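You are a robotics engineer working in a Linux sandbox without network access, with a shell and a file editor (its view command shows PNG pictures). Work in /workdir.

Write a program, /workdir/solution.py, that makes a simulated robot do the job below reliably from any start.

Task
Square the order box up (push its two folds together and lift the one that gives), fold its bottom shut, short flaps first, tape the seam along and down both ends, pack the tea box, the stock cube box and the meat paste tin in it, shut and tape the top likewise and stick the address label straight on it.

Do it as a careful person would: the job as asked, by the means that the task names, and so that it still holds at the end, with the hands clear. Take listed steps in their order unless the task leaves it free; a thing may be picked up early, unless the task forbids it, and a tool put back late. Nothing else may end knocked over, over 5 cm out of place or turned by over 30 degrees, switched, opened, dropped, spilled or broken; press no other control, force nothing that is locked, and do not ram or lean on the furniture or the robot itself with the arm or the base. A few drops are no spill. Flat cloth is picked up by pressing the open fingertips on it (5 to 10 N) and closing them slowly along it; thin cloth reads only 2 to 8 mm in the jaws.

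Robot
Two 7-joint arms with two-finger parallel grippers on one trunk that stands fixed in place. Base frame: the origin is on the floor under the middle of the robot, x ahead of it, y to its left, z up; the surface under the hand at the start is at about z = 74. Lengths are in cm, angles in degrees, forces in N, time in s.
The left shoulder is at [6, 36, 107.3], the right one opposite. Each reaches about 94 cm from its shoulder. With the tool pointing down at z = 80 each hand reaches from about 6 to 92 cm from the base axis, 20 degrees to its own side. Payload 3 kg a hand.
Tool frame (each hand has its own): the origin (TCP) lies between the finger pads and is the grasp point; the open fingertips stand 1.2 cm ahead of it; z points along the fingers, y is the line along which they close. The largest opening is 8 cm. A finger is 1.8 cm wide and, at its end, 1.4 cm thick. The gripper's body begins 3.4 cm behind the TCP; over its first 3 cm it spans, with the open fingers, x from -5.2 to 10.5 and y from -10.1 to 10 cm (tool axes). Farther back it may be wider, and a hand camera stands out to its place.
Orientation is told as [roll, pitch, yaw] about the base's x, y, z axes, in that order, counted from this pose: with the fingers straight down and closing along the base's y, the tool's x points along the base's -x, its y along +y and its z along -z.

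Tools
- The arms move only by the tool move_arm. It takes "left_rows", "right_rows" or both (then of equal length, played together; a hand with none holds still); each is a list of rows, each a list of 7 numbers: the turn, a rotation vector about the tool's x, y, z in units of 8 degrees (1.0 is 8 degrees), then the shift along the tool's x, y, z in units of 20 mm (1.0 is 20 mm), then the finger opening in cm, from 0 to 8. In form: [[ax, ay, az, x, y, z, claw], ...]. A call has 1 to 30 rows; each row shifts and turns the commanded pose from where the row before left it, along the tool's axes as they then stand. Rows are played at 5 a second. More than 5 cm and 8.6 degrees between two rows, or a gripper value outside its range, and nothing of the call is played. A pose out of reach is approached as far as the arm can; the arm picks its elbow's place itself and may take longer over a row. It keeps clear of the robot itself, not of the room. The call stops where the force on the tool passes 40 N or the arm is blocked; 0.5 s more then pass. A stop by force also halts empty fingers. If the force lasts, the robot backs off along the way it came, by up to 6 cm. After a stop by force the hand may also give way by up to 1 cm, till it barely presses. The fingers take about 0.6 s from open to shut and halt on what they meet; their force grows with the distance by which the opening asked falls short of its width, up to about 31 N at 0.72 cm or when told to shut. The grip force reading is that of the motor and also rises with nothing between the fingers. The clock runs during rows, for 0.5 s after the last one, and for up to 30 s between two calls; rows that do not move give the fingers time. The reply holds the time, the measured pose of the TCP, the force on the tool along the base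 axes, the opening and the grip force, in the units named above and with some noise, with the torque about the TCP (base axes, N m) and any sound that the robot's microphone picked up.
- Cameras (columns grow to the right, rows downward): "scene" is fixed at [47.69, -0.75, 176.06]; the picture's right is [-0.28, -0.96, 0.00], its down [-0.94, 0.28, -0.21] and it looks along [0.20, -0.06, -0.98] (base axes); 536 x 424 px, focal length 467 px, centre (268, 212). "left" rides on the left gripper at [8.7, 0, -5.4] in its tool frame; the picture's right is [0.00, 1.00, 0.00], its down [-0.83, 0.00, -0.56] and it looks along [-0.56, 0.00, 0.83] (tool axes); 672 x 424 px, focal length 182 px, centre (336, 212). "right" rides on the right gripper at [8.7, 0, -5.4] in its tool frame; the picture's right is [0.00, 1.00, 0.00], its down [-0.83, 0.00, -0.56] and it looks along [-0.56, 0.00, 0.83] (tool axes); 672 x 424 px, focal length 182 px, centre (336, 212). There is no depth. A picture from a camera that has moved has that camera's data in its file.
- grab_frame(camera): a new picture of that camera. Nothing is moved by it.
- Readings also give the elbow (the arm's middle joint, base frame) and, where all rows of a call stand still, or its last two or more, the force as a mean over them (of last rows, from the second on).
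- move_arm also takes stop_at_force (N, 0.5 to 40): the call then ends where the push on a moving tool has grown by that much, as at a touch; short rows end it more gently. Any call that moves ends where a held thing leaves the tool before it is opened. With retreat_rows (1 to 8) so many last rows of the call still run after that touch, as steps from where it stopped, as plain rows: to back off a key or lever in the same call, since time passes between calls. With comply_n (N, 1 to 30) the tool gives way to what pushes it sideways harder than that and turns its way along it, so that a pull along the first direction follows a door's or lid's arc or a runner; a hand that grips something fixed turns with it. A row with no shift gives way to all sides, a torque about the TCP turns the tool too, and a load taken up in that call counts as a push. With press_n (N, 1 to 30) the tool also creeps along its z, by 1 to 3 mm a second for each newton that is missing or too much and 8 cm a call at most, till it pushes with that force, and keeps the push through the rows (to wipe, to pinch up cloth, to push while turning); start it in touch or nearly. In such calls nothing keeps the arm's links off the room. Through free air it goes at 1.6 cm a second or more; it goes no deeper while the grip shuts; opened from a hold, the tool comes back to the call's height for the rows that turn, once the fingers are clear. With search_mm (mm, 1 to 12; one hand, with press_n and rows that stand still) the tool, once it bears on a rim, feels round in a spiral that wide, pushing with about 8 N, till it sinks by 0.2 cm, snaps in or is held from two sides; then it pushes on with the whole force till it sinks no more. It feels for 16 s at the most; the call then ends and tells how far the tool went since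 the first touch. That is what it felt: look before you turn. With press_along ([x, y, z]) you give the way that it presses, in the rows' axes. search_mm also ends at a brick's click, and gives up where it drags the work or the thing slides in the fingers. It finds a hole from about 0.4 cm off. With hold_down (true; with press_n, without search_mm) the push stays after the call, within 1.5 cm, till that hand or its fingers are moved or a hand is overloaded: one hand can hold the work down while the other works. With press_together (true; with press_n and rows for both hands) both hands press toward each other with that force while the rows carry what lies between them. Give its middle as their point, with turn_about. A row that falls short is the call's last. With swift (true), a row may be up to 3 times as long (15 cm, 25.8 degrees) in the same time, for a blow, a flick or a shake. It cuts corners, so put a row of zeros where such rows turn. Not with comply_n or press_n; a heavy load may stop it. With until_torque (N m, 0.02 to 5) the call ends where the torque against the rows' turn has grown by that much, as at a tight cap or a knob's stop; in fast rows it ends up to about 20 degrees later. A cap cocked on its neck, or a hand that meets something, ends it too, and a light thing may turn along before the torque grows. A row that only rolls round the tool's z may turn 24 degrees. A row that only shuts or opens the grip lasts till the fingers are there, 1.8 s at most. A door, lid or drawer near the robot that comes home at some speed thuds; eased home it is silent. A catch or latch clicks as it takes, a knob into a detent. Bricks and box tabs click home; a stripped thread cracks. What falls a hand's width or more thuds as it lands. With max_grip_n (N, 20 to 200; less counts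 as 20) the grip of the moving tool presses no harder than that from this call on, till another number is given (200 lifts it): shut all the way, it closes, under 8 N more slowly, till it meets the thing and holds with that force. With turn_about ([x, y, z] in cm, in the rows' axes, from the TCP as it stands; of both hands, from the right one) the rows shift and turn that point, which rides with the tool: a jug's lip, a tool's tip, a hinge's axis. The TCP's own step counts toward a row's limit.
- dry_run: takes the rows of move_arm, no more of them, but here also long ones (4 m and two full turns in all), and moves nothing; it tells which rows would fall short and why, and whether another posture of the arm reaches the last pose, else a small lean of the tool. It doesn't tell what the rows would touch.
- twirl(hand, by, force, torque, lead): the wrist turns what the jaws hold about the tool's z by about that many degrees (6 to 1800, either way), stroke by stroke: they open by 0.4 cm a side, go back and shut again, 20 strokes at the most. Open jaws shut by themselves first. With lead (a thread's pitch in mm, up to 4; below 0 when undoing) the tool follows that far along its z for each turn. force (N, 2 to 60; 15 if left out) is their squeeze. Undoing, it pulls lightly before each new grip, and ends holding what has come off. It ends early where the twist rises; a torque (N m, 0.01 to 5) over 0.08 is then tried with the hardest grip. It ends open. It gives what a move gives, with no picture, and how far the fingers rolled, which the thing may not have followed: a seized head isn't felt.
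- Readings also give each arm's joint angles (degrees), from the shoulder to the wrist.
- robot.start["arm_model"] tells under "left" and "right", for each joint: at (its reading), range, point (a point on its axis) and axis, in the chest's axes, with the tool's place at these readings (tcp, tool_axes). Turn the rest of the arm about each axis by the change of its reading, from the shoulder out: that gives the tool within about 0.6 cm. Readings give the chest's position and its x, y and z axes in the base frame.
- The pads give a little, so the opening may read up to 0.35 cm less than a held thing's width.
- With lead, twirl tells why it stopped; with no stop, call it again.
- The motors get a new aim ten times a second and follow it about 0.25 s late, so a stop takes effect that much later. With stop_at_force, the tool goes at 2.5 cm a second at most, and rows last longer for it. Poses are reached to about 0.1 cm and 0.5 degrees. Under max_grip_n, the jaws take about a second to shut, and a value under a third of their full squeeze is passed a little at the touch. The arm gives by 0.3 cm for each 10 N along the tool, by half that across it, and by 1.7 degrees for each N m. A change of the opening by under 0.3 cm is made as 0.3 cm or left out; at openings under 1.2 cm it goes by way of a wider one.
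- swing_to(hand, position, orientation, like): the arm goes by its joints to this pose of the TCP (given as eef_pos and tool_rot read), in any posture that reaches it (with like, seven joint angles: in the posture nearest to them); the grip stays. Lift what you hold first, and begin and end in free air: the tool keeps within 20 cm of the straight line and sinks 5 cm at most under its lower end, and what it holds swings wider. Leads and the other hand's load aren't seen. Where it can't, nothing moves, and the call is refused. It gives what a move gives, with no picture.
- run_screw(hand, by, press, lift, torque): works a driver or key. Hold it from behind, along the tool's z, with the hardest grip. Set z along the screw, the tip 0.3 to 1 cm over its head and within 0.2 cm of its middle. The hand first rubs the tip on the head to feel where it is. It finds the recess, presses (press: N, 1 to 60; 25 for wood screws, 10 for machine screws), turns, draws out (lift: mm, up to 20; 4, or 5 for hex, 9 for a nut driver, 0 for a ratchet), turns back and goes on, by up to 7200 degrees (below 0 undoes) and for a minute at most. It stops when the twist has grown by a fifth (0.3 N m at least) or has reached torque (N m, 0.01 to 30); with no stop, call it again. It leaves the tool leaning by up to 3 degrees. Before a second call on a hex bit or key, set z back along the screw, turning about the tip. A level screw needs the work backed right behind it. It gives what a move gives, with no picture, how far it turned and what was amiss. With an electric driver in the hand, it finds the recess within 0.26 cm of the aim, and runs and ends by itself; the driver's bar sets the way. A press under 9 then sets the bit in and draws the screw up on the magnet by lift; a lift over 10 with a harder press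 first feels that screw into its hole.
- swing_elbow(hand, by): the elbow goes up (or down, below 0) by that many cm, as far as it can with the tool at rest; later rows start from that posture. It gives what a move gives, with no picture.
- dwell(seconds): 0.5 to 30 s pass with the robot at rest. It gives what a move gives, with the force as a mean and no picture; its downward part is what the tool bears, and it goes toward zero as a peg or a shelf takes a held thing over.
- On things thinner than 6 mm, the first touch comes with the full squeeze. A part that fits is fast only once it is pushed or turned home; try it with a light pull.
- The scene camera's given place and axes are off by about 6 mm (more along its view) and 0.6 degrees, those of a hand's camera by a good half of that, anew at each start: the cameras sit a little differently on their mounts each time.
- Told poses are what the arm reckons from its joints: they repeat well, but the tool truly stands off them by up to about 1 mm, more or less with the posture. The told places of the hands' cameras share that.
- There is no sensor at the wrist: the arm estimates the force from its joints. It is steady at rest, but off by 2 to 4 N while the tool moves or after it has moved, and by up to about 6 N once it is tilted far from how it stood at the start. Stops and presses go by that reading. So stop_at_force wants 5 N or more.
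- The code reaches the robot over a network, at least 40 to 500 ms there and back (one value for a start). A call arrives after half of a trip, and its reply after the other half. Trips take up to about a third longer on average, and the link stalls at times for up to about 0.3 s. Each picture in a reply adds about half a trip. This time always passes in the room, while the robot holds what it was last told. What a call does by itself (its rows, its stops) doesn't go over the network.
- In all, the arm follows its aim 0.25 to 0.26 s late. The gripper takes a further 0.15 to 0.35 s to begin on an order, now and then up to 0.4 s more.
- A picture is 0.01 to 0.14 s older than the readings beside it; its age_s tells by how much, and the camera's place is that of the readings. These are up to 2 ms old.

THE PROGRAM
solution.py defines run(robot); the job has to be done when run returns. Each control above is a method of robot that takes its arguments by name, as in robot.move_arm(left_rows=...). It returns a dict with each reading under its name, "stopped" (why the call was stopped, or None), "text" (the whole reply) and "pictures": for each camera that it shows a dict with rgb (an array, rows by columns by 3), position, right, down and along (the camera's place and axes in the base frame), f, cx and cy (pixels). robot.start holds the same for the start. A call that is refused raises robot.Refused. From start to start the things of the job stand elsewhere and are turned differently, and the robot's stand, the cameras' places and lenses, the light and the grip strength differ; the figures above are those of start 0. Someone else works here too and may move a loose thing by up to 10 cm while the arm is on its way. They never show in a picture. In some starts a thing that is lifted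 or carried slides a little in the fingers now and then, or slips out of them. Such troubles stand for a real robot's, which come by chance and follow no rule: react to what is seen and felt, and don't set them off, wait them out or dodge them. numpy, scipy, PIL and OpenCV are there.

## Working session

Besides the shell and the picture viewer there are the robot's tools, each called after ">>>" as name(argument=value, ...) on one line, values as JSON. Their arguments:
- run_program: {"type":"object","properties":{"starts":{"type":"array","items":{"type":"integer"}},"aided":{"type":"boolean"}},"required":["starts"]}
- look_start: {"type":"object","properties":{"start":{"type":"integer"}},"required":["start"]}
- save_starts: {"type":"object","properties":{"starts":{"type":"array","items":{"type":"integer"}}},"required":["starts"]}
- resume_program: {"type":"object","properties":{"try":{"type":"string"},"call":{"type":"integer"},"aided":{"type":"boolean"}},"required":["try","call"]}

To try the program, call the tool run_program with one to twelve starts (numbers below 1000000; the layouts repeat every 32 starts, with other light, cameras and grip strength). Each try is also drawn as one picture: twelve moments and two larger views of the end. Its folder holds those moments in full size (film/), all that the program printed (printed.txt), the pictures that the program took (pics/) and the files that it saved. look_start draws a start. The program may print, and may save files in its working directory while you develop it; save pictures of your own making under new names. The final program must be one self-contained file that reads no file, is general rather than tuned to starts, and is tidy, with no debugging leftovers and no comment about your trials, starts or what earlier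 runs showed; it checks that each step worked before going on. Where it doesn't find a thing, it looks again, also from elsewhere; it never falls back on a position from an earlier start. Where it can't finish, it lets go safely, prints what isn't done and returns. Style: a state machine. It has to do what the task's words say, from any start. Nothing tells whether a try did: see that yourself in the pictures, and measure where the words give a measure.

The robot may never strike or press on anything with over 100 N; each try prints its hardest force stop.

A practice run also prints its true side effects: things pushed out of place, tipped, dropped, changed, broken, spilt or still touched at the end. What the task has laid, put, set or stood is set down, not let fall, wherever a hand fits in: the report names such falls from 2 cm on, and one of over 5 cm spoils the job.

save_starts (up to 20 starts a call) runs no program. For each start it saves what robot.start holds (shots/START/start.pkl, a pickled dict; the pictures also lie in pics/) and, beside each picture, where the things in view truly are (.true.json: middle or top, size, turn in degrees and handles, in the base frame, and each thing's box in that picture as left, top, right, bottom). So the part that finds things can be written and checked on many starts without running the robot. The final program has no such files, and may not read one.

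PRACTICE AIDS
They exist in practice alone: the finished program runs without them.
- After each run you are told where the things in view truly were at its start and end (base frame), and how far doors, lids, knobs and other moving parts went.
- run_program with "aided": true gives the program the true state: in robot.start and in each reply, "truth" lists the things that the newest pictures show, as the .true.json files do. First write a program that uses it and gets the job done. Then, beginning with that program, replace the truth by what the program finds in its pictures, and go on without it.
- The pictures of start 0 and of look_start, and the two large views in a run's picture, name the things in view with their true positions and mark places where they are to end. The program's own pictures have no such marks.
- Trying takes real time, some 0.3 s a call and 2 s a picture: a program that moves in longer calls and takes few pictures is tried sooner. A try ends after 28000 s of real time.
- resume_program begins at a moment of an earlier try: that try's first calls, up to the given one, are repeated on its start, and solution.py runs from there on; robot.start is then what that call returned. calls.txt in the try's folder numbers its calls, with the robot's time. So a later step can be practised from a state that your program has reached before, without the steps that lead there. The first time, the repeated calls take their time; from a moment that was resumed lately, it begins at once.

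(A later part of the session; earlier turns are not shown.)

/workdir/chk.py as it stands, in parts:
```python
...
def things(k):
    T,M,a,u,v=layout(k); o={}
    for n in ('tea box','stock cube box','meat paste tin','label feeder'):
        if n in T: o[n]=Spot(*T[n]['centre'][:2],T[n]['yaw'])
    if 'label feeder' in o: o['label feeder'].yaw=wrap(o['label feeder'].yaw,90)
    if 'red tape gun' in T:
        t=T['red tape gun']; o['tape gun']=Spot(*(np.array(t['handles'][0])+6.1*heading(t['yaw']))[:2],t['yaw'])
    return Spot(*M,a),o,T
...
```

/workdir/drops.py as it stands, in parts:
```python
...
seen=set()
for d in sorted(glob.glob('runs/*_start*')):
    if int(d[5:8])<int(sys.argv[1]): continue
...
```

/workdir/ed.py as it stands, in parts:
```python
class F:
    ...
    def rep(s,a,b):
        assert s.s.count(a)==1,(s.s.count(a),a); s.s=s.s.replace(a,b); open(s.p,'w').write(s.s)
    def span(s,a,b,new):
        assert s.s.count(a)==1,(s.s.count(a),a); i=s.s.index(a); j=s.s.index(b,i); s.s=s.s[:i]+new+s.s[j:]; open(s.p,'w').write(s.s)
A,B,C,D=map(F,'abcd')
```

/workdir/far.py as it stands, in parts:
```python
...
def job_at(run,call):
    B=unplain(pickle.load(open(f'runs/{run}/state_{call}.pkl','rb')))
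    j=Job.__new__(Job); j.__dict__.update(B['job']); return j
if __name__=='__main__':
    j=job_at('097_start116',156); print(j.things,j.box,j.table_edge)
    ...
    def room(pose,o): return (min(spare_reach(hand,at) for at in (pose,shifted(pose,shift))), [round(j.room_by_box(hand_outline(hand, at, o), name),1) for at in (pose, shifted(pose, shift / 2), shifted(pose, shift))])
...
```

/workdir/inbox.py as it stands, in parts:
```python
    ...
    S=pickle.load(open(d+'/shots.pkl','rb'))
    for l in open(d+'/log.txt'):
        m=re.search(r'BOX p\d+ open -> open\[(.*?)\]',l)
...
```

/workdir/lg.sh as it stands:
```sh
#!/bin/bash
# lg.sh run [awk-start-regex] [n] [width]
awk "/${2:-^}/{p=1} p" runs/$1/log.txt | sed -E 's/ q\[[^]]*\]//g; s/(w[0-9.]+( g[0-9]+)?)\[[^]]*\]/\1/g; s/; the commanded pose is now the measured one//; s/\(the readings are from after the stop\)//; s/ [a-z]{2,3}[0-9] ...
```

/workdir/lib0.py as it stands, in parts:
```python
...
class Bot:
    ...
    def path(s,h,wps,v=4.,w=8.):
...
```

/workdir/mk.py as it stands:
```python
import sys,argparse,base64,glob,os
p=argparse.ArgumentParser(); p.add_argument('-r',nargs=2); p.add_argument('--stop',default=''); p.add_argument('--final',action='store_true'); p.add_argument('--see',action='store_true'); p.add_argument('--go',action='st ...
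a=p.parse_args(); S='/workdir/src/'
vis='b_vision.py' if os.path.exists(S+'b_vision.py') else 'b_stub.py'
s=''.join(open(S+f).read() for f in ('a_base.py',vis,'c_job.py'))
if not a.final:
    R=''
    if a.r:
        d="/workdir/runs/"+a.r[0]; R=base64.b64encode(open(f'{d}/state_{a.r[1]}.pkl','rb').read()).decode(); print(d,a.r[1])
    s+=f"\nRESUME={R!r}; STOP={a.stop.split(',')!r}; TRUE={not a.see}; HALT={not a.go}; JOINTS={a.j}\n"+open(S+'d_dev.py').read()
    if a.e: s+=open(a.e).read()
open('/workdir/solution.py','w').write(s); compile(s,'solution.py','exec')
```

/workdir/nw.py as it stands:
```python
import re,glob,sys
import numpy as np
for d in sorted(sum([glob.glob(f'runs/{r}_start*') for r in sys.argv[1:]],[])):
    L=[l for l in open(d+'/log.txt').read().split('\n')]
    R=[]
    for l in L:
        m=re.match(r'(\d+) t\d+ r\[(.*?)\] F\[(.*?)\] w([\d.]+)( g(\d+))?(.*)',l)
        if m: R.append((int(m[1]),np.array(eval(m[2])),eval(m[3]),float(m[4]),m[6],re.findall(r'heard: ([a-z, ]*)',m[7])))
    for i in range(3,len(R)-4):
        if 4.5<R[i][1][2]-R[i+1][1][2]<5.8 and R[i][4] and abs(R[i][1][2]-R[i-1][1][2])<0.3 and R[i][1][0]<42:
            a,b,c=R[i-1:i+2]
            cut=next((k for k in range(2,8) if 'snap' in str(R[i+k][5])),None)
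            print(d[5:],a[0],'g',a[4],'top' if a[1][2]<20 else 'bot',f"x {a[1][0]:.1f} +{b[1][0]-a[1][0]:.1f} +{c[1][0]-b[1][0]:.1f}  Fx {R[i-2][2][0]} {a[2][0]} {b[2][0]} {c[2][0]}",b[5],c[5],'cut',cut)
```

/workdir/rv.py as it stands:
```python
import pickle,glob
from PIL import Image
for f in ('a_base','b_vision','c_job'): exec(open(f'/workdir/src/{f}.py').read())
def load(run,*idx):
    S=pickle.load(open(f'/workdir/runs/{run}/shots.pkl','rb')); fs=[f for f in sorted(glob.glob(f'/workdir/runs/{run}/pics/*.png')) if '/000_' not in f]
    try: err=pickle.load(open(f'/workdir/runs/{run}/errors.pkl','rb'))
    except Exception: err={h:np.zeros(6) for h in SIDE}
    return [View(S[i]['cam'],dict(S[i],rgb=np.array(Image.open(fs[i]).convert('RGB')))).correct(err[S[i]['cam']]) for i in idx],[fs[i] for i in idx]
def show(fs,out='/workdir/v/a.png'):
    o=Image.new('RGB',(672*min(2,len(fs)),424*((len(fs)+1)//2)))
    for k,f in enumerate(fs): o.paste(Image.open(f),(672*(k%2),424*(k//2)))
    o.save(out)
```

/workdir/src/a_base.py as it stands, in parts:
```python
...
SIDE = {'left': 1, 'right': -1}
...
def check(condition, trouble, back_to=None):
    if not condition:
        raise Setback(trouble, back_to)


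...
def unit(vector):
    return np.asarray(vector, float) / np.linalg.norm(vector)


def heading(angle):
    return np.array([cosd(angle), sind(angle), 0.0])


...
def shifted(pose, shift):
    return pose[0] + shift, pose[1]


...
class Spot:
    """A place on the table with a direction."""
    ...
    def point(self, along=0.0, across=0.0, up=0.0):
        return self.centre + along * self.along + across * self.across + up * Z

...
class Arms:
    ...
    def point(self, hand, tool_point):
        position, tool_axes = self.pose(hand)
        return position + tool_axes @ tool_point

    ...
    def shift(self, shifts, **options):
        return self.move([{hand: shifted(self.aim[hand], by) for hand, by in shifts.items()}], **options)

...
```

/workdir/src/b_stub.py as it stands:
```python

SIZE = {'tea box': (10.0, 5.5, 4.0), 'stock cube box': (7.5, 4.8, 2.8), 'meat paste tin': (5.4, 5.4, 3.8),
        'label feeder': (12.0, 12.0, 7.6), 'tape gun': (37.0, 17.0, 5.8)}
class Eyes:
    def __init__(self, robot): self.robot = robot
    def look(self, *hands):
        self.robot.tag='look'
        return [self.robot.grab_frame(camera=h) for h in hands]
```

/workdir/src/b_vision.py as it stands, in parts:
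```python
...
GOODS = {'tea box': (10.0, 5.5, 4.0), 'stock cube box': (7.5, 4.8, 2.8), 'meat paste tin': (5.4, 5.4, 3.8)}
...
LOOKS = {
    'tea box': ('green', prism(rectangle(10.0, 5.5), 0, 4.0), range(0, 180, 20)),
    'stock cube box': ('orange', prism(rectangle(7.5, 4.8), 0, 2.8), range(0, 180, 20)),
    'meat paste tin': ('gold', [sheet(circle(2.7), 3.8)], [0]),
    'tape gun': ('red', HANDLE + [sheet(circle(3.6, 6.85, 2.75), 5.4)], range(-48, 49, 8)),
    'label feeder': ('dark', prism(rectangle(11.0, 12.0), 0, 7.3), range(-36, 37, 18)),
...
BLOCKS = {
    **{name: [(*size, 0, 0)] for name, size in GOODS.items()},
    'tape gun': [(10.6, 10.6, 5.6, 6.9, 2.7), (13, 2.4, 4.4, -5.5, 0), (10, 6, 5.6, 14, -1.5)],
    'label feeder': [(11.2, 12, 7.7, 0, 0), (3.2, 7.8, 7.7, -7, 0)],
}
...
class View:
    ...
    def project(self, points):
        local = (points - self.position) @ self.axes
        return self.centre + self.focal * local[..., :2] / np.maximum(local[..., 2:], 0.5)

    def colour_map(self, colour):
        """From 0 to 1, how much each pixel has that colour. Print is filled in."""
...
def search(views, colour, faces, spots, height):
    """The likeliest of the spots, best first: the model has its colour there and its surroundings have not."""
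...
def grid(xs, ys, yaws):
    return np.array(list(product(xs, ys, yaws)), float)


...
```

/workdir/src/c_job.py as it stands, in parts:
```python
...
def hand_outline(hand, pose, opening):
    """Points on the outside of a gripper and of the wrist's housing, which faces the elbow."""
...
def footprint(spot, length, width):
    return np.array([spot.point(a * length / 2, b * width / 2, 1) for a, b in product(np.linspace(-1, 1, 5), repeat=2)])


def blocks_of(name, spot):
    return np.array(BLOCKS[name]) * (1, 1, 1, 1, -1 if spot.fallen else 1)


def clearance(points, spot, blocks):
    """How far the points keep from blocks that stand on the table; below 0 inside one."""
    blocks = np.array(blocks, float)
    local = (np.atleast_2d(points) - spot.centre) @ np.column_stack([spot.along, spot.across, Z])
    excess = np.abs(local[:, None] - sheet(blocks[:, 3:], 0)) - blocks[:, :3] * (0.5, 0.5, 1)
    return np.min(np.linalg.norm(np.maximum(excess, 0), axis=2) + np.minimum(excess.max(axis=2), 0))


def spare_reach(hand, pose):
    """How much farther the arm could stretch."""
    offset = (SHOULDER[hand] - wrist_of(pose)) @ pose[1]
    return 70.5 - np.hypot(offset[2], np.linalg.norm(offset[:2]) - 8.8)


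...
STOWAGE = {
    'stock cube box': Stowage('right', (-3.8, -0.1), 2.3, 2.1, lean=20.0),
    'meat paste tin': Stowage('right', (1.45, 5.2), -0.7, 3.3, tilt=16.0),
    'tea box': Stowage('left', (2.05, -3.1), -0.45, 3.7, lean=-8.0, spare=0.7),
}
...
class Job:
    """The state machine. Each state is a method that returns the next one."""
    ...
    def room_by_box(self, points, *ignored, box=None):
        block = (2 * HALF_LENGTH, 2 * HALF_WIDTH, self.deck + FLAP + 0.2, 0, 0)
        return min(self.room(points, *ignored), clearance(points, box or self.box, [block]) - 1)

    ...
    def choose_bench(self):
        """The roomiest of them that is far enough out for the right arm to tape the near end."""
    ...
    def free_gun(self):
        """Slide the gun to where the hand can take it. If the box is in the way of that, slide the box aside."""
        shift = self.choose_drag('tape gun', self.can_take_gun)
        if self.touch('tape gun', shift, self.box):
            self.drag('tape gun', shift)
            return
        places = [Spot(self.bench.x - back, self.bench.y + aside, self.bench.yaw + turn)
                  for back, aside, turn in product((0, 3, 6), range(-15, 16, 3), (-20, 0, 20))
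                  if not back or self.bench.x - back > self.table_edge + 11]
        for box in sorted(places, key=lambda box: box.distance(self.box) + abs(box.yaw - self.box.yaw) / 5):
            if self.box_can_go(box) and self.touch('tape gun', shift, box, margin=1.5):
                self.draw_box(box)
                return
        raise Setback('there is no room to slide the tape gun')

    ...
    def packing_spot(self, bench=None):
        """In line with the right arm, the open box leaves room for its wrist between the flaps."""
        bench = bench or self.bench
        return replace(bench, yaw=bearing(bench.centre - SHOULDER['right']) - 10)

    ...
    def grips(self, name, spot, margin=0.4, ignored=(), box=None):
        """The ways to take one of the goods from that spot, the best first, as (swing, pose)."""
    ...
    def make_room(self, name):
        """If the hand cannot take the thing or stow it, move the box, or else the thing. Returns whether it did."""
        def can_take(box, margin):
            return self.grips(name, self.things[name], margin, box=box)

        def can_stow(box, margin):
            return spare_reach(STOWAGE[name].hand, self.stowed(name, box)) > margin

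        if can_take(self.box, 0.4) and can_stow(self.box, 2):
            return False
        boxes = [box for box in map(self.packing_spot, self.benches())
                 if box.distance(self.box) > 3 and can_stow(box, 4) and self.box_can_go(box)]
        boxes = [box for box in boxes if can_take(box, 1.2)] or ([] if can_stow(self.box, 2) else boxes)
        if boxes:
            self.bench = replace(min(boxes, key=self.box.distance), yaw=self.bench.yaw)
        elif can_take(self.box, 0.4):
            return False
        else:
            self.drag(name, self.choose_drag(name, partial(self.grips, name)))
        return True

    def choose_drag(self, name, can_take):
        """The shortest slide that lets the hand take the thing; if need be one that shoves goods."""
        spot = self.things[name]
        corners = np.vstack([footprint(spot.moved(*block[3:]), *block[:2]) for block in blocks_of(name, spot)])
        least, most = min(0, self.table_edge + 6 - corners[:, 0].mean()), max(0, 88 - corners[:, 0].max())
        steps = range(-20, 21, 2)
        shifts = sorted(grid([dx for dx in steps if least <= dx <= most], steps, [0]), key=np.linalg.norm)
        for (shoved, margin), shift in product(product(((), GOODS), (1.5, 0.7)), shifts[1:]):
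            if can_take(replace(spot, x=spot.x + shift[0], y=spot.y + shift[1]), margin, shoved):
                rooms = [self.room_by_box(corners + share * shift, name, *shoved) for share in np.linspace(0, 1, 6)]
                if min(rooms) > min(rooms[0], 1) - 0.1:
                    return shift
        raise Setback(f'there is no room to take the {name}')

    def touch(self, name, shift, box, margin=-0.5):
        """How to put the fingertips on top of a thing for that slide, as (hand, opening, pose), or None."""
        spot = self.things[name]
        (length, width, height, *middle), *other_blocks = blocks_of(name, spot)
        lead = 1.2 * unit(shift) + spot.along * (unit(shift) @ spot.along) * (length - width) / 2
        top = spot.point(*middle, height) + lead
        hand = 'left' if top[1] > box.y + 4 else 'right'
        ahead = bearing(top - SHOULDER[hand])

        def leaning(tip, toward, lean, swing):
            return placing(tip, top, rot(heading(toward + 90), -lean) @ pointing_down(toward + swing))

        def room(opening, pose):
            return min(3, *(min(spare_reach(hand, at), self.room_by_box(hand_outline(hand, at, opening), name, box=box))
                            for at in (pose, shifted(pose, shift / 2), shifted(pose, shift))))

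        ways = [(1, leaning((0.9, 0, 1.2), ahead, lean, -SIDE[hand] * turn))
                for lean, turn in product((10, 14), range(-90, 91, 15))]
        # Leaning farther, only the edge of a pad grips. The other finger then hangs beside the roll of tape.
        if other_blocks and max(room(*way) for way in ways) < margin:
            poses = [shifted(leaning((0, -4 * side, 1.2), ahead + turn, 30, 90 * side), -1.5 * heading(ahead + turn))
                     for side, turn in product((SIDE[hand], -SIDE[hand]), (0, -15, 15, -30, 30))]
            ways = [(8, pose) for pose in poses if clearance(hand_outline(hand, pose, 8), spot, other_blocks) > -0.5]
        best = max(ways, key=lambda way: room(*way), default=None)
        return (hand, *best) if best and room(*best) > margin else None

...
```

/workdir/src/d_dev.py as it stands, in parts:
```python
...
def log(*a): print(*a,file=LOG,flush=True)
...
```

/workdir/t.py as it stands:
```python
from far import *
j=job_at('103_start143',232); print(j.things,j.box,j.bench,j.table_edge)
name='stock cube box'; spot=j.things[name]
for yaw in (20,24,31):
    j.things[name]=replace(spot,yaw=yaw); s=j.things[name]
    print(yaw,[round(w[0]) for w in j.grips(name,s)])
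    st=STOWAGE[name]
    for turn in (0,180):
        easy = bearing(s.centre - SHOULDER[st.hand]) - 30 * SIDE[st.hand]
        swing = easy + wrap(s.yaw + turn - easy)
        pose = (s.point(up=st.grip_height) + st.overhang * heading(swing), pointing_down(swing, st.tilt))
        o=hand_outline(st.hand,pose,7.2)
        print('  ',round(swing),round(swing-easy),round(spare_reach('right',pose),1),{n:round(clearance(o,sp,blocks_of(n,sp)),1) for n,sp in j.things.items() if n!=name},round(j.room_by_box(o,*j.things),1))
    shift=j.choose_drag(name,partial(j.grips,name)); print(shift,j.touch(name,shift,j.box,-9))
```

```bash
cd /workdir; sed -i "s/j=Job.__new__(Job); j.__dict__.update(B\['job'\]); return j/j=Job.__new__(Job); j.__dict__.update(B['job']); j.bumps=Counter(j.bumps); return j/" far.py; python t.py | tail -n +2; cat > t1.py <<'E'
from rv import *
V,fs=load('103_start143',74,75); print(fs)
v=V[1]
im=np.array(Image.open(fs[1]).convert('RGB'))
c=v.project(np.array([84.7,-28.7,75.4])).astype(int); print(c)
k=12;r=24
def crop(a): return cv2.resize(a[c[1]-r:c[1]+r,c[0]-r:c[0]+r],None,fx=k,fy=k,interpolation=cv2.INTER_NEAREST)
a=crop(im); b=crop(np.dstack([(v.colour_map('orange')*255).astype(np.uint8)]*3))
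for sp,col in ((Spot(84.7,-28.7,31),(0,255,0)),(Spot(84.9,-28.7,23.8),(255,0,0))):
    for f in LOOKS['stock cube box'][1]:
        P=np.array([sp.point(*p) for p in f]); px=((v.project(P)-c+r+0.5)*k).astype(np.int32)
        for x in (a,b): cv2.polylines(x,[px],True,col,1)
Image.fromarray(np.hstack([a,b])).save('v/a.png')
E
python t1.py
```

```text
20 []
   20 -15 -3.0 {'tea box': np.float64(34.9), 'meat paste tin': np.float64(2.9), 'tape gun': np.float64(3.3), 'label feeder': np.float64(44.7)} 4.4
   200 165 1.4 {'tea box': np.float64(36.6), 'meat paste tin': np.float64(3.1), 'tape gun': np.float64(-0.1), 'label feeder': np.float64(46.3)} 4.5
[-20.  -4.   0.] ('right', 1, (array([ 83.19089741, -29.24877541,  78.13805266]), array([[-9.81062583e-01, -8.71287973e-02,  1.72987803e-01],
       [-8.58051151e-02,  9.96197055e-01,  1.51297569e-02],
       [-1.73648178e-01,  1.21728753e-17, -9.84807753e-01]])))
24 []
   24 -11 -2.9 {'tea box': np.float64(34.8), 'meat paste tin': np.float64(3.0), 'tape gun': np.float64(3.8), 'label feeder': np.float64(44.7)} 4.2
   204 169 1.4 {'tea box': np.float64(37.0), 'meat paste tin': np.float64(3.1), 'tape gun': np.float64(-0.1), 'label feeder': np.float64(46.5)} 4.7
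[-20.  -4.   0.] ('right', 1, (array([ 83.24182247, -29.32876316,  78.13805266]), array([[-9.81155106e-01, -8.60478564e-02,  1.73004117e-01],
       [-8.47405962e-02,  9.96291005e-01,  1.49420535e-02],
       [-1.73648178e-01, -2.78043496e-17, -9.84807753e-01]])))
31 []
   31 -4 -2.8 {'tea box': np.float64(34.9), 'meat paste tin': np.float64(3.0), 'tape gun': np.float64(4.6), 'label feeder': np.float64(44.7)} 4.0
   211 176 1.3 {'tea box': np.float64(37.7), 'meat paste tin': np.float64(3.2), 'tape gun': np.float64(0.3), 'label feeder': np.float64(47.1)} 4.9
[-6.  2.  0.] ('right', 1, (array([ 83.73021887, -28.62472895,  78.13805266]), array([[-9.80404463e-01, -9.44586895e-02,  1.72871759e-01],
       [-9.30236498e-02,  9.95528782e-01,  1.64025793e-02],
       [-1.73648178e-01,  1.24218769e-17, -9.84807753e-01]])))
['/workdir/runs/103_start143/pics/273_left.png', '/workdir/runs/103_start143/pics/274_right.png']
[339 192]
```

View /workdir/v/a.png

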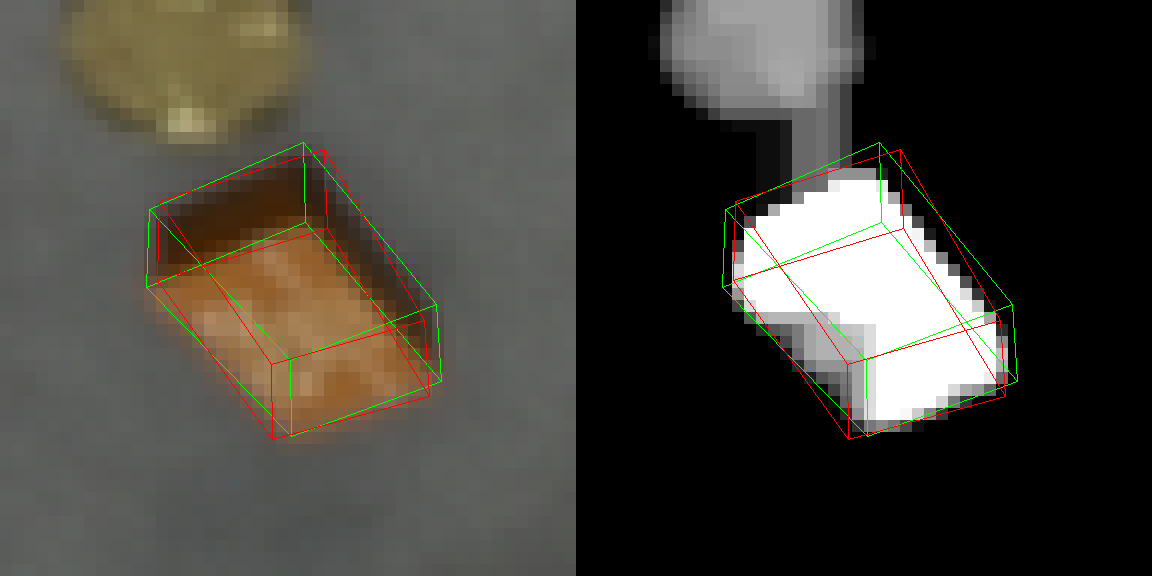

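```bash
cd /workdir; nproc; cat > mc.py <<'E'
# offline Monte Carlo of the packing planner
import sys,re,time,os
os.environ['OMP_NUM_THREADS']='1'; os.environ['OPENBLAS_NUM_THREADS']='1'
from far import *
from multiprocessing import Pool
def layouts():
    L={}
    for d in sorted(glob.glob('runs/*_start*')):
        if int(d[5:8])<88 or not os.path.exists(d+'/log.txt'): continue
        m=re.search(r'^== square call (\d+)',open(d+'/log.txt').read(),re.M)
        if m and os.path.exists(f'{d}/state_{m[1]}.pkl'): L[int(d.split('start')[1])%32]=(d[5:],int(m[1]))
    return L
L=layouts()
def corners(name,spot): return np.vstack([footprint(spot.moved(*b[3:]),*b[:2]) for b in blocks_of(name,spot)])
def make(seed,jit,moved):
    g=np.random.default_rng(seed); k=sorted(L)[seed%len(L)]; j=job_at(*L[k]); j.visits=Counter(); j.handled=set(); j.packed=set()
    for n in j.things:
        for _ in range(50):
            s=j.things[n]; t=Spot(s.x+g.normal()*(0.25+jit),s.y+g.normal()*(0.25+jit),s.yaw+g.normal()*(4 if n in GOODS and 'tin' not in n else 0.5)+(g.uniform(-90,90) if jit and n in GOODS and 'tin' not in n else 0))
            if j.room(corners(n,t),n)>0.3 and t.x>j.table_edge+3 and t.x<91 and (not jit or clearance(corners(n,t),j.blank,[(27,41.5,5,0,0)])>0): j.things[n]=t; break
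    j.bench=j.choose_bench(); j.upright=True; j.box=j.packing_spot()
    if moved:
        n=list(GOODS)[g.integers(3)]
        for _ in range(50):
            s=j.things[n]; d=heading(g.uniform(0,360))*g.uniform(4,10); t=Spot(s.x+d[0],s.y+d[1],s.yaw+(0 if 'tin' in n else g.uniform(-30,30)))
            if j.room_by_box(corners(n,t),n)>0.3 and t.x>j.table_edge+3 and t.x<93: j.things[n]=t; break
    return k,j,g
def trial(a):
    k,j,g=make(*a); ev=[]; t0=time.time(); worst=0
    def drag(name,shift,*r):
        check(j.touch(name,shift,j.box),'no touch')
        s=j.things[name]; t=replace(s,x=s.x+shift[0]*0.95,y=s.y+shift[1]*0.95); j.things[name]=t; ev.append(f'drag {name[:3]} {shift[:2]}')
        for n in GOODS:
            if n!=name and n in j.things:
                c=0
                while clearance(corners(n,j.things[n]),t,blocks_of(name,t))<-0.3 and c<60:
                    o=j.things[n]; u=unit(shift)*0.5; j.things[n]=replace(o,x=o.x+u[0],y=o.y+u[1]); c+=1
                if c: ev.append(f'shoved {n[:3]} {c/2}')
    j.drag=drag
    for name in STOWAGE:
        for v in range(6):
            j.box=j.packing_spot(); b=j.bench; t1=time.time()
            try: r=j.make_room(name)
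            except Setback as e: return a,k,f'{name}: {e}',ev,time.time()-t1
            worst=max(worst,time.time()-t1)
            if j.bench is not b: ev.append(f'box {j.bench.x:.0f},{j.bench.y:.0f}')
            if not r: break
        else: return a,k,f'{name}: loops',ev,worst
        if not j.grips(name,j.things[name]): return a,k,f'{name}: no grip',ev,worst
        del j.things[name]
    return a,k,None,ev,worst
if __name__=='__main__':
    n=int(sys.argv[1]); print(len(L),'layouts')
    for jit,moved in ((0,0),(0,1),(2.5,0),(2.5,1)):
        with Pool(os.cpu_count()) as p: R=p.map(trial,[(s,jit,moved) for s in range(n)],chunksize=1)
        bad=[r for r in R if r[2]]
        print(f'jit {jit} moved {moved}: {len(bad)}/{n} stuck; drags {sum(any("drag" in e for e in r[3]) for r in R)} box {sum(any("box" in e for e in r[3]) for r in R)} shoves {sum(any("shoved" in e for e in r[3]) for r in R)} worst {max(r[4] for r in R):.0f}s')
        for r in bad[:12]: print('   ',r[:4])
E
time python mc.py 192
```

```text
2
32 layouts
jit 0 moved 0: 4/192 stuck; drags 89 box 15 shoves 0 worst 1s
    ((47, 0, 0), 15, 'stock cube box: no touch', [])
    ((79, 0, 0), 15, 'stock cube box: no touch', [])
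    ((111, 0, 0), 15, 'stock cube box: no touch', [])
    ((175, 0, 0), 15, 'stock cube box: no touch', [])
jit 0 moved 1: 2/192 stuck; drags 104 box 22 shoves 0 worst 1s
    ((47, 0, 1), 15, 'stock cube box: no touch', [])
    ((79, 0, 1), 15, 'stock cube box: no touch', [])
jit 2.5 moved 0: 3/192 stuck; drags 86 box 18 shoves 1 worst 1s
    ((47, 2.5, 0), 15, 'stock cube box: no touch', ['drag sto [-6.  4.]', 'shoved mea 1.0'])
    ((79, 2.5, 0), 15, 'tea box: no touch', [])
    ((143, 2.5, 0), 15, 'stock cube box: no touch', [])
jit 2.5 moved 1: 3/192 stuck; drags 88 box 24 shoves 2 worst 1s
    ((47, 2.5, 1), 15, 'stock cube box: no touch', ['drag sto [-6.  4.]', 'shoved mea 1.0'])
    ((112, 2.5, 1), 16, 'stock cube box: no touch', [])
    ((143, 2.5, 1), 15, 'stock cube box: no touch', [])
real	1m24.685s
user	2m46.231s
sys	0m0.241s
```

```bash
cd /workdir; cp src/c_job.py v/c_job_103.py; cat > t.py <<'E'
from ed import *
C.span("    def choose_drag(self, name, can_take):","    def touch(self, name, shift, box, margin=-0.5):",'''    def drags(self, name, can_take):
        """The slides that let the hand take the thing, the shortest first; after them those that shove goods."""
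        spot = self.things[name]
        corners = np.vstack([footprint(spot.moved(*block[3:]), *block[:2]) for block in blocks_of(name, spot)])
        least, most = min(0, self.table_edge + 6 - corners[:, 0].mean()), max(0, 88 - corners[:, 0].max())
        steps = range(-20, 21, 2)
        shifts = sorted(grid([dx for dx in steps if least <= dx <= most], steps, [0]), key=np.linalg.norm)
        for (shoved, margin), shift in product(product(((), GOODS), (1.5, 0.7)), shifts[1:]):
            if can_take(replace(spot, x=spot.x + shift[0], y=spot.y + shift[1]), margin, shoved):
                rooms = [self.room_by_box(corners + share * shift, name, *shoved) for share in np.linspace(0, 1, 6)]
                if min(rooms) > min(rooms[0], 1) - 0.1:
                    yield shift

''')
C.rep('''        shift = self.choose_drag('tape gun', self.can_take_gun)
''','''        shift = next(self.drags('tape gun', self.can_take_gun), None)
        check(shift is not None, 'there is no room to take the tape gun')
''')
C.rep('''        boxes = [box for box in boxes if can_take(box, 1.2)] or ([] if can_stow(self.box, 2) else boxes)
        if boxes:
            self.bench = replace(min(boxes, key=self.box.distance), yaw=self.bench.yaw)
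        elif can_take(self.box, 0.4):
            return False
        else:
            self.drag(name, self.choose_drag(name, partial(self.grips, name)))
        return True
''','''        better = [box for box in boxes if can_take(box, 1.2)] or ([] if can_stow(self.box, 2) else boxes)
        if better:
            self.bench = replace(min(better, key=self.box.distance), yaw=self.bench.yaw)
            return True
        if can_take(self.box, 0.4):
            return False
        for shift in self.drags(name, partial(self.grips, name)):
            if self.touch(name, shift, self.box):
                self.drag(name, shift)
                return True
        apart = self.things[name].distance
        farthest = max(boxes, key=apart, default=self.box)
        check(apart(farthest) > apart(self.box) + 2, f'there is no room to take the {name}')
        self.bench = replace(farthest, yaw=self.bench.yaw)
        return True
''')
E
cat ed.py; python t.py; grep -n "def touch" -B3 src/c_job.py; time python mc.py 320
```

```text
class F:
    def __init__(s,n): s.p='/workdir/src/'+{'a':'a_base','b':'b_vision','c':'c_job','d':'d_dev'}[n]+'.py'; s.s=open(s.p).read()
    def rep(s,a,b):
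        assert s.s.count(a)==1,(s.s.count(a),a); s.s=s.s.replace(a,b); open(s.p,'w').write(s.s)
    def span(s,a,b,new):
        assert s.s.count(a)==1,(s.s.count(a),a); i=s.s.index(a); j=s.s.index(b,i); s.s=s.s[:i]+new+s.s[j:]; open(s.p,'w').write(s.s)
A,B,C,D=map(F,'abcd')
936-                if min(rooms) > min(rooms[0], 1) - 0.1:
937-                    yield shift
938-
939:    def touch(self, name, shift, box, margin=-0.5):
32 layouts
jit 0 moved 0: 0/320 stuck; drags 154 box 23 shoves 0 worst 1s
jit 0 moved 1: 1/320 stuck; drags 168 box 33 shoves 1 worst 6s
    ((239, 0, 1), 15, 'stock cube box: there is no room to take the stock cube box', ['box 62,5'])
jit 2.5 moved 0: 2/320 stuck; drags 146 box 32 shoves 4 worst 4s
    ((79, 2.5, 0), 15, 'tea box: there is no room to take the tea box', [])
    ((207, 2.5, 0), 15, 'tea box: there is no room to take the tea box', ['drag sto [-6.  4.]', 'shoved mea 2.0'])
jit 2.5 moved 1: 1/320 stuck; drags 157 box 43 shoves 4 worst 3s
    ((207, 2.5, 1), 15, 'tea box: there is no room to take the tea box', ['drag sto [-6.  4.]'])
real	2m46.814s
user	5m29.977s
sys	0m0.345s
```

```bash
cd /workdir; cat > t.py <<'E'
from mc import *
for a in ((239,0,1),(79,2.5,0),(207,2.5,0),(207,2.5,1)):
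    k,j,g=make(*a); name='stock cube box' if a[0]==239 else 'tea box'
    print(a,{n[:4]:(round(s.x,1),round(s.y,1),round(s.yaw)) for n,s in j.things.items()})
    S=list(j.drags(name,partial(j.grips,name))); print(len(S),S[:2])
    for s in S[:2]:
        t=j.touch(name,s,j.box,-9); h,o,p=t
        print('   ',h,round(spare_reach(h,p),1),[round(j.room_by_box(hand_outline(h,shifted(p,f*s),o),name),1) for f in (0,.5,1)])
E
python t.py; python nw.py 103; grep -c "TAPE.*True" runs/103_*/log.txt; grep "TAPE.*False" runs/103_*/log.txt
```

```text
(239, 0, 1) {'tea ': (np.float64(89.3), np.float64(20.4), 21), 'stoc': (np.float64(92.6), np.float64(-31.4), 40), 'meat': (np.float64(73.3), np.float64(-31.6), 0), 'tape': (np.float64(73.8), np.float64(-47.2), 10), 'labe': (np.float64(82.6), np.float64(33.7), 2)}
6 [array([-12.,   4.,   0.]), array([-12.,   0.,   0.])]
    right -1.6 [np.float64(2.4), np.float64(1.0), np.float64(1.2)]
    right -1.3 [np.float64(1.8), np.float64(1.0), np.float64(0.8)]
(79, 2.5, 0) {'tea ': (np.float64(90.9), np.float64(19.7), 84), 'stoc': (np.float64(83.5), np.float64(-29.3), -47), 'meat': (np.float64(72.4), np.float64(-30.6), 0), 'tape': (np.float64(74.6), np.float64(-46.6), 11), 'labe': (np.float64(83.9), np.float64(32.9), 0)}
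74 [array([-12.,  -6.,   0.]), array([-12.,  -8.,   0.])]
    left -2.0 [np.float64(1.6), np.float64(2.5), np.float64(1.8)]
    left -2.1 [np.float64(3.2), np.float64(5.3), np.float64(-1.6)]
(207, 2.5, 0) {'tea ': (np.float64(90.9), np.float64(17.9), 86), 'stoc': (np.float64(85.4), np.float64(-30.3), -1), 'meat': (np.float64(74.8), np.float64(-29.5), 0), 'tape': (np.float64(75.2), np.float64(-49.4), 9), 'labe': (np.float64(80.6), np.float64(33.3), 1)}
58 [array([-12.,  -4.,   0.]), array([-14.,  -4.,   0.])]
    left -2.3 [np.float64(4.9), np.float64(5.6), np.float64(-0.7)]
    left -2.3 [np.float64(4.8), np.float64(4.7), np.float64(-0.7)]
(207, 2.5, 1) {'tea ': (np.float64(90.9), np.float64(17.9), 86), 'stoc': (np.float64(85.4), np.float64(-30.3), -1), 'meat': (np.float64(71.0), np.float64(-25.9), 0), 'tape': (np.float64(75.2), np.float64(-49.4), 9), 'labe': (np.float64(80.6), np.float64(33.3), 1)}
58 [array([-12.,  -4.,   0.]), array([-14.,  -4.,   0.])]
    left -2.3 [np.float64(4.9), np.float64(5.6), np.float64(-0.7)]
    left -2.3 [np.float64(4.8), np.float64(4.7), np.float64(-0.7)]
103_start140 143 g 26 bot x 33.0 +1.0 +0.4  Fx 0 0 -4 -6 ['rip'] ['rip'] cut 4
103_start140 380 g 27 top x 32.2 +0.9 +0.1  Fx 2 1 -3 -5 [] ['rip, rip, snap, rip'] cut 3
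103_start141 152 g 44 bot x 30.9 +1.2 +0.1  Fx -1 1 -1 -4 ['rip'] ['rip'] cut 3
103_start141 367 g 44 top x 31.2 +1.2 +0.0  Fx -2 2 -2 -5 ['rip'] ['rip, snap, rip'] cut 3
103_start142 151 g 25 bot x 32.0 +1.0 +0.1  Fx -1 0 -3 -7 [] ['rip, rip'] cut 3
103_start142 416 g 25 top x 31.6 +0.9 +0.1  Fx -2 -3 -7 -9 ['rip'] ['rip, snap, rip'] cut 3
103_start143 153 g 27 bot x 32.5 +0.7 +0.1  Fx -3 -1 -3 -9 [] ['rip'] cut 3
103_start144 151 g 28 bot x 31.4 +1.5 +0.2  Fx 6 6 0 -1 ['rip'] ['rip'] cut 3
103_start144 375 g 28 top x 31.9 +0.8 +0.2  Fx 7 6 0 -2 ['rip'] ['rip, snap, rip'] cut 3
103_start145 154 g 43 bot x 32.7 +0.9 +0.2  Fx 0 -1 -3 -4 [] ['rip, rip'] cut 3
103_start145 372 g 43 top x 31.7 +0.6 +0.2  Fx -1 0 -6 -6 ['rip'] ['rip, snap, rip'] cut 3
103_start146 143 g 37 bot x 32.6 +1.3 +0.2  Fx 0 1 -3 -3 ['rip'] ['rip'] cut 3
103_start146 349 g 37 top x 32.4 +1.1 +0.1  Fx 2 2 -3 -5 ['rip'] ['rip, snap, rip'] cut 3
103_start147 151 g 32 bot x 32.3 +1.3 +0.2  Fx 1 1 -3 -4 ['rip'] ['rip'] cut 4
103_start147 372 g 32 top x 32.7 +0.8 +0.0  Fx 2 2 -2 -7 ['rip'] ['rip, snap, rip'] cut 3
103_start148 144 g 30 bot x 32.0 +1.0 +0.1  Fx 3 3 1 -3 [] ['rip'] cut 3
103_start148 348 g 30 top x 31.6 +0.9 +0.0  Fx 1 2 -3 -6 [] ['rip, rip, snap, rip'] cut 3
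103_start149 151 g 22 bot x 31.8 +0.8 +0.2  Fx 0 0 -4 -4 ['rip'] ['rip'] cut 3
103_start149 377 g 22 top x 30.5 +0.8 +0.3  Fx 0 1 -4 -7 ['rip'] ['rip, snap, rip'] cut 3
103_start150 143 g 43 bot x 31.7 +1.2 +0.2  Fx 0 1 -3 -5 ['rip'] ['rip'] cut 3
103_start150 402 g 43 top x 32.1 +0.8 +0.2  Fx 2 1 -4 -7 ['rip'] ['rip, snap, rip'] cut 3
103_start151 172 g 35 bot x 35.4 +0.9 +0.1  Fx -2 -1 -7 -4 [] ['rip'] cut 3
103_start151 438 g 34 top x 34.9 +0.8 +0.0  Fx 0 -1 -5 -8 [] ['rip, rip, snap, rip'] cut 3
runs/103_start140/log.txt:2
runs/103_start141/log.txt:2
runs/103_start142/log.txt:2
runs/103_start143/log.txt:1
runs/103_start144/log.txt:2
runs/103_start145/log.txt:2
runs/103_start146/log.txt:2
runs/103_start147/log.txt:2
runs/103_start148/log.txt:2
runs/103_start149/log.txt:2
runs/103_start150/log.txt:2
runs/103_start151/log.txt:2
```

```bash
cd /workdir; cat > t.py <<'E'
from ed import *
C.span("        # Leaning farther, only the edge of a pad grips.","        best = max(ways, key=lambda way: room(*way), default=None)",'''        # With open jaws, the edge of the far pad reaches farther. The near finger then hangs beside the thing.
        if max(room(*way) for way in ways) < margin:
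            lean, back = min(30, np.degrees(np.arcsin((height - 0.5) / 9.4))), 1.5 if other_blocks else 0
            poses = [shifted(leaning((0, -4 * side, 1.2), ahead + turn, lean, 90 * side), -back * heading(ahead + turn))
                     for side, turn in product((SIDE[hand], -SIDE[hand]), (0, -15, 15, -30, 30))]
            beside = other_blocks or BLOCKS[name]
            ways = [(8, pose) for pose in poses if clearance(hand_outline(hand, pose, 8), spot, beside) > -0.5]
''')
E
python t.py; time python mc.py 320; grep "^== pack" runs/103_start143/log.txt | head -2
cat > e.py <<'E'
_room=Job.touch
import inspect,textwrap
src=textwrap.dedent(open('/dev/null').read()) if 0 else None
E
```

```text
32 layouts
jit 0 moved 0: 0/320 stuck; drags 154 box 23 shoves 0 worst 1s
jit 0 moved 1: 0/320 stuck; drags 169 box 32 shoves 1 worst 1s
jit 2.5 moved 0: 0/320 stuck; drags 147 box 32 shoves 4 worst 3s
jit 2.5 moved 1: 0/320 stuck; drags 157 box 43 shoves 4 worst 3s
== pack call 196 t350
== pack call 205 t361
real	3m39.316s
user	7m13.691s
sys	0m0.283s
```

```bash
cd /workdir; rm -f e.py; python mk.py -r 103_start143 196 --go --see -j --stop fold_short_flaps
```

```text
/workdir/runs/103_start143 196
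```

>>> resume_program(try="103_start143", call=196, aided=true)

```text
start 143: the program ran to its end; ended at 540 s after 103 calls; force stops 0; side effects: none; picture: runs/104_start143/film.png
truly, at the start (base frame, cm): order box middle [73.5, 4.5, 74.2], turned -90.0 degrees; tea box middle [89.2, 20.9, 76.0], turned -167.0 degrees; order box inside top [69.0, 4.5, 82.8], turned -90.0 degrees; stock cube box middle [84.7, -28.7, 75.4], turned -149.0 degrees; meat paste tin middle [73.6, -31.4, 75.9], turned -178.0 degrees; address label middle [79.5, 33.0, 81.5], turned -90.0 degrees; order box right bottom flap middle [64.5, -16.0, 74.5], turned to -0.0 degrees (shut 90.0, open 0.0); order box back bottom flap middle [64.1, -12.5, 75.2], turned to 0.0 degrees (shut 90.0, open 0.0); label feeder middle [82.1, 33.0, 77.7], turned -90.0 degrees; order box right wall middle [73.5, -16.1, 74.5], turned to 2.0 degrees (shut 90.0, open 0.0); order box left bottom flap middle [64.5, 8.0, 74.9], turned to 0.0 degrees (shut 90.0, open 0.0); order box back wall middle [73.5, -12.5, 75.2], turned to 178.0 degrees (shut 90.0, open 0.0); order box left wall middle [73.5, 8.0, 74.9], turned to 2.0 degrees (shut 90.0, open 0.0); order box front bottom flap middle [64.1, 4.5, 74.2], turned to 0.0 degrees (shut 90.0, open 0.0); red tape gun middle [76.9, -45.1, 76.9], turned 10.0 degrees; order box right top flap middle [82.5, -16.0, 74.5], turned to -0.0 degrees (shut 90.0, open 0.0)
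truly, at the end (base frame, cm): order box middle [65.4, -16.2, 79.2], turned -164.0 degrees; tea box middle [65.6, -10.4, 76.6], turned 108.0 degrees; order box inside top [63.0, -7.9, 74.8], turned -164.0 degrees; stock cube box middle [59.5, -9.1, 76.1], turned -73.0 degrees; meat paste tin middle [62.7, -2.7, 76.5], turned -52.0 degrees; address label middle [79.5, 33.0, 81.5], turned -90.0 degrees; order box front top flap middle [65.4, -16.3, 88.6], turned to -1.1 degrees (shut 90.0, open 0.0); order box back top flap middle [60.0, 0.3, 88.6], turned to 0.4 degrees (shut 90.0, open 0.0); order box left top flap middle [74.4, -4.6, 88.2], turned to 0.4 degrees (shut 90.0, open 0.0); order box right top flap middle [51.1, -11.3, 88.2], turned to 1.1 degrees (shut 90.0, open 0.0); order box back wall middle [60.0, 0.3, 79.2], turned to 92.2 degrees (shut 90.0, open 0.0); order box left wall middle [74.4, -4.6, 79.2], turned to 87.8 degrees (shut 90.0, open 0.0); order box right wall middle [51.0, -11.3, 79.2], turned to 87.8 degrees (shut 90.0, open 0.0); order box front bottom flap middle [64.2, -12.1, 74.2], turned to 90.2 degrees (shut 90.0, open 0.0); order box left bottom flap middle [70.3, -5.9, 74.6], turned to 90.0 degrees (shut 90.0, open 0.0); order box right bottom flap middle [55.1, -10.0, 74.6], turned to 90.0 degrees (shut 90.0, open 0.0)
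truly, parts that move: order box right bottom flap turns from 90 (shut) to 0 (open) degrees: -0 at the start, -0 to 166.7 on the way, 90 at the end; order box back bottom flap turns from 90 (shut) to 0 (open) degrees: 0 at the start, -1.5 to 90.4 on the way, 90.2 at the end; order box right wall turns from 90 (shut) to 0 (open) degrees: 2 at the start, 2 to 132.7 on the way, 87.8 at the end; order box left bottom flap turns from 90 (shut) to 0 (open) degrees: 0 at the start, 0 to 152.4 on the way, 90 at the end; order box back wall turns from 90 (shut) to 0 (open) degrees: 178 at the start, 47.3 to 178 on the way, 92.2 at the end; order box left wall turns from 90 (shut) to 0 (open) degrees: 2 at the start, 2 to 132.7 on the way, 87.8 at the end; order box front bottom flap turns from 90 (shut) to 0 (open) degrees: 0 at the start, -1.5 to 90.3 on the way, 90.2 at the end; order box right top flap turns from 90 (shut) to 0 (open) degrees: -0 at the start, -0.1 to 1.1 on the way, 1.1 at the end
```

```bash
cd /workdir; sed -i 's/if max(room(\*way) for way in ways) < margin:/if True:/' solution.py; grep -c "if True:" solution.py; ./lg.sh 104_start143 "" 400 150 | grep -E "^==|THING|SETBACK|INBOX|SHORT|TOUCH"
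```

```text
1
== pack call 196 t350
   THING p2 stock cube box [85.0,-28.7,20.0] [0.0,0.84] err[-0.3,0.1,-11.0] ([84.7, -28.7, 75.4], -149.0, 0)
207 t370 r[83.2,-29.3,4.3] F[0,0,1] w1.01 TOUCH 
== pack call 209 t374
   INBOX p6 stock cube box False [10.3,-22.7,1.4] yaw 14 tilt 0
   INBOX p7 stock cube box False [10.3,-22.7,1.4] yaw 14 tilt 0
   THING p8 stock cube box [78.9,-26.8,26.4] [0.0,0.79][0.0,0.64] err[-0.0,-0.0,-3.6] ([78.9, -26.8, 75.4], -150.0, 0)
   THING p10 stock cube box [78.9,-26.8,30.2] [0.82] err[-0.0,0.0,0.2] ([78.9, -26.8, 75.4], -150.0, 0)
   INBOX p11 stock cube box True [-3.6,-0.2,2.1] yaw -89 tilt 8
== pack call 236 t426
   THING p14 meat paste tin [73.6,-31.4,-0.0] [0.0,1.0] err[0.0,0.0,-0.0] ([73.6, -31.4, 75.9], -178.0, 0)
   THING p16 meat paste tin [73.5,-31.4,0.0] [0.9] err[0.1,-0.0,0.0] ([73.6, -31.4, 75.9], -178.0, 0)
   INBOX p17 meat paste tin True [1.4,5.2,2.5] yaw -68 tilt 5
== pack call 259 t468
   THING p20 tea box [89.4,21.0,12.9] [1.0,0.0] err[-0.2,-0.0,-0.1] ([89.2, 20.9, 76.0], -167.0, 0)
270 t486 l[85.8,19.0,5.7] F[0,0,3] w1.04 TOUCH 
== pack call 272 t493
   INBOX p24 tea box False [23.5,16.8,2.0] yaw -4 tilt 0
   INBOX p25 tea box False [23.5,16.8,2.0] yaw -4 tilt 0
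   THING p26 tea box [80.6,14.9,12.4] [1.0,0.0][0.72,0.0] err[-0.1,0.1,-0.6] ([80.5, 14.9, 76.0], -167.0, 0)
   THING p28 tea box [80.5,14.9,12.7] [1.0] err[-0.0,0.0,-0.3] ([80.5, 14.9, 76.0], -167.0, 0)
   INBOX p29 tea box True [1.9,-3.2,2.6] yaw -89 tilt 5
== fold_short_flaps call 299 t540
```

>>> resume_program(try="103_start143", call=196, aided=true)

```text
start 143: the program ran to its end; ended at 581 s after 124 calls; force stops 1, the hardest at 42 N; side effects: none; picture: runs/105_start143/film.png
truly, at the start (base frame, cm): order box middle [73.5, 4.5, 74.2], turned -90.0 degrees; tea box middle [89.2, 20.9, 76.0], turned -167.0 degrees; order box inside top [69.0, 4.5, 82.8], turned -90.0 degrees; stock cube box middle [84.7, -28.7, 75.4], turned -149.0 degrees; meat paste tin middle [73.6, -31.4, 75.9], turned -178.0 degrees; address label middle [79.5, 33.0, 81.5], turned -90.0 degrees; order box right bottom flap middle [64.5, -16.0, 74.5], turned to -0.0 degrees (shut 90.0, open 0.0); order box back bottom flap middle [64.1, -12.5, 75.2], turned to 0.0 degrees (shut 90.0, open 0.0); label feeder middle [82.1, 33.0, 77.7], turned -90.0 degrees; order box right wall middle [73.5, -16.1, 74.5], turned to 2.0 degrees (shut 90.0, open 0.0); order box left bottom flap middle [64.5, 8.0, 74.9], turned to 0.0 degrees (shut 90.0, open 0.0); order box back wall middle [73.5, -12.5, 75.2], turned to 178.0 degrees (shut 90.0, open 0.0); order box left wall middle [73.5, 8.0, 74.9], turned to 2.0 degrees (shut 90.0, open 0.0); order box front bottom flap middle [64.1, 4.5, 74.2], turned to 0.0 degrees (shut 90.0, open 0.0); red tape gun middle [76.9, -45.1, 76.9], turned 10.0 degrees; order box right top flap middle [82.5, -16.0, 74.5], turned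 to -0.0 degrees (shut 90.0, open 0.0)
truly, at the end (base frame, cm): order box middle [65.5, -16.2, 79.2], turned -164.0 degrees; tea box middle [65.6, -10.3, 76.6], turned 106.0 degrees; order box inside top [63.2, -7.8, 74.8], turned -164.0 degrees; stock cube box middle [59.0, -9.1, 76.1], turned -77.0 degrees; meat paste tin middle [62.9, -2.6, 76.5], turned -95.0 degrees; address label middle [79.5, 33.0, 81.5], turned -90.0 degrees; order box front top flap middle [65.5, -16.3, 88.6], turned to -1.5 degrees (shut 90.0, open 0.0); order box back top flap middle [60.2, 0.3, 88.6], turned to 0.4 degrees (shut 90.0, open 0.0); order box left top flap middle [74.6, -4.6, 88.2], turned to 0.4 degrees (shut 90.0, open 0.0); order box right top flap middle [51.2, -11.2, 88.2], turned to 1.1 degrees (shut 90.0, open 0.0); order box back wall middle [60.2, 0.4, 79.2], turned to 92.2 degrees (shut 90.0, open 0.0); order box left wall middle [74.6, -4.6, 79.2], turned to 87.8 degrees (shut 90.0, open 0.0); order box right wall middle [51.1, -11.2, 79.2], turned to 87.8 degrees (shut 90.0, open 0.0); order box front bottom flap middle [64.3, -12.0, 74.2], turned to 90.2 degrees (shut 90.0, open 0.0); order box left bottom flap middle [70.5, -5.9, 74.6], turned to 89.9 degrees (shut 90.0, open 0.0); order box back bottom flap middle [61.4, -3.8, 74.2], turned to 90.2 degrees (shut 90.0, open 0.0)
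truly, parts that move: order box right bottom flap turns from 90 (shut) to 0 (open) degrees: -0 at the start, -0 to 91.5 on the way, 89.9 at the end; order box back bottom flap turns from 90 (shut) to 0 (open) degrees: 0 at the start, 0 to 90.3 on the way, 90.2 at the end; order box right wall turns from 90 (shut) to 0 (open) degrees: 2 at the start, 2 to 87.8 on the way, 87.8 at the end; order box left bottom flap turns from 90 (shut) to 0 (open) degrees: 0 at the start, 0 to 90 on the way, 89.9 at the end; order box back wall turns from 90 (shut) to 0 (open) degrees: 178 at the start, 92.2 to 178 on the way, 92.2 at the end; order box left wall turns from 90 (shut) to 0 (open) degrees: 2 at the start, 2 to 87.8 on the way, 87.8 at the end; order box front bottom flap turns from 90 (shut) to 0 (open) degrees: 0 at the start, 0 to 90.2 on the way, 90.2 at the end; order box right top flap turns from 90 (shut) to 0 (open) degrees: -0 at the start, -0 to 1.1 on the way, 1.1 at the end
pack: stopped in row 7 (right hand): the arm was blocked (forearm on something outside); the commanded pose is now the measured one
```

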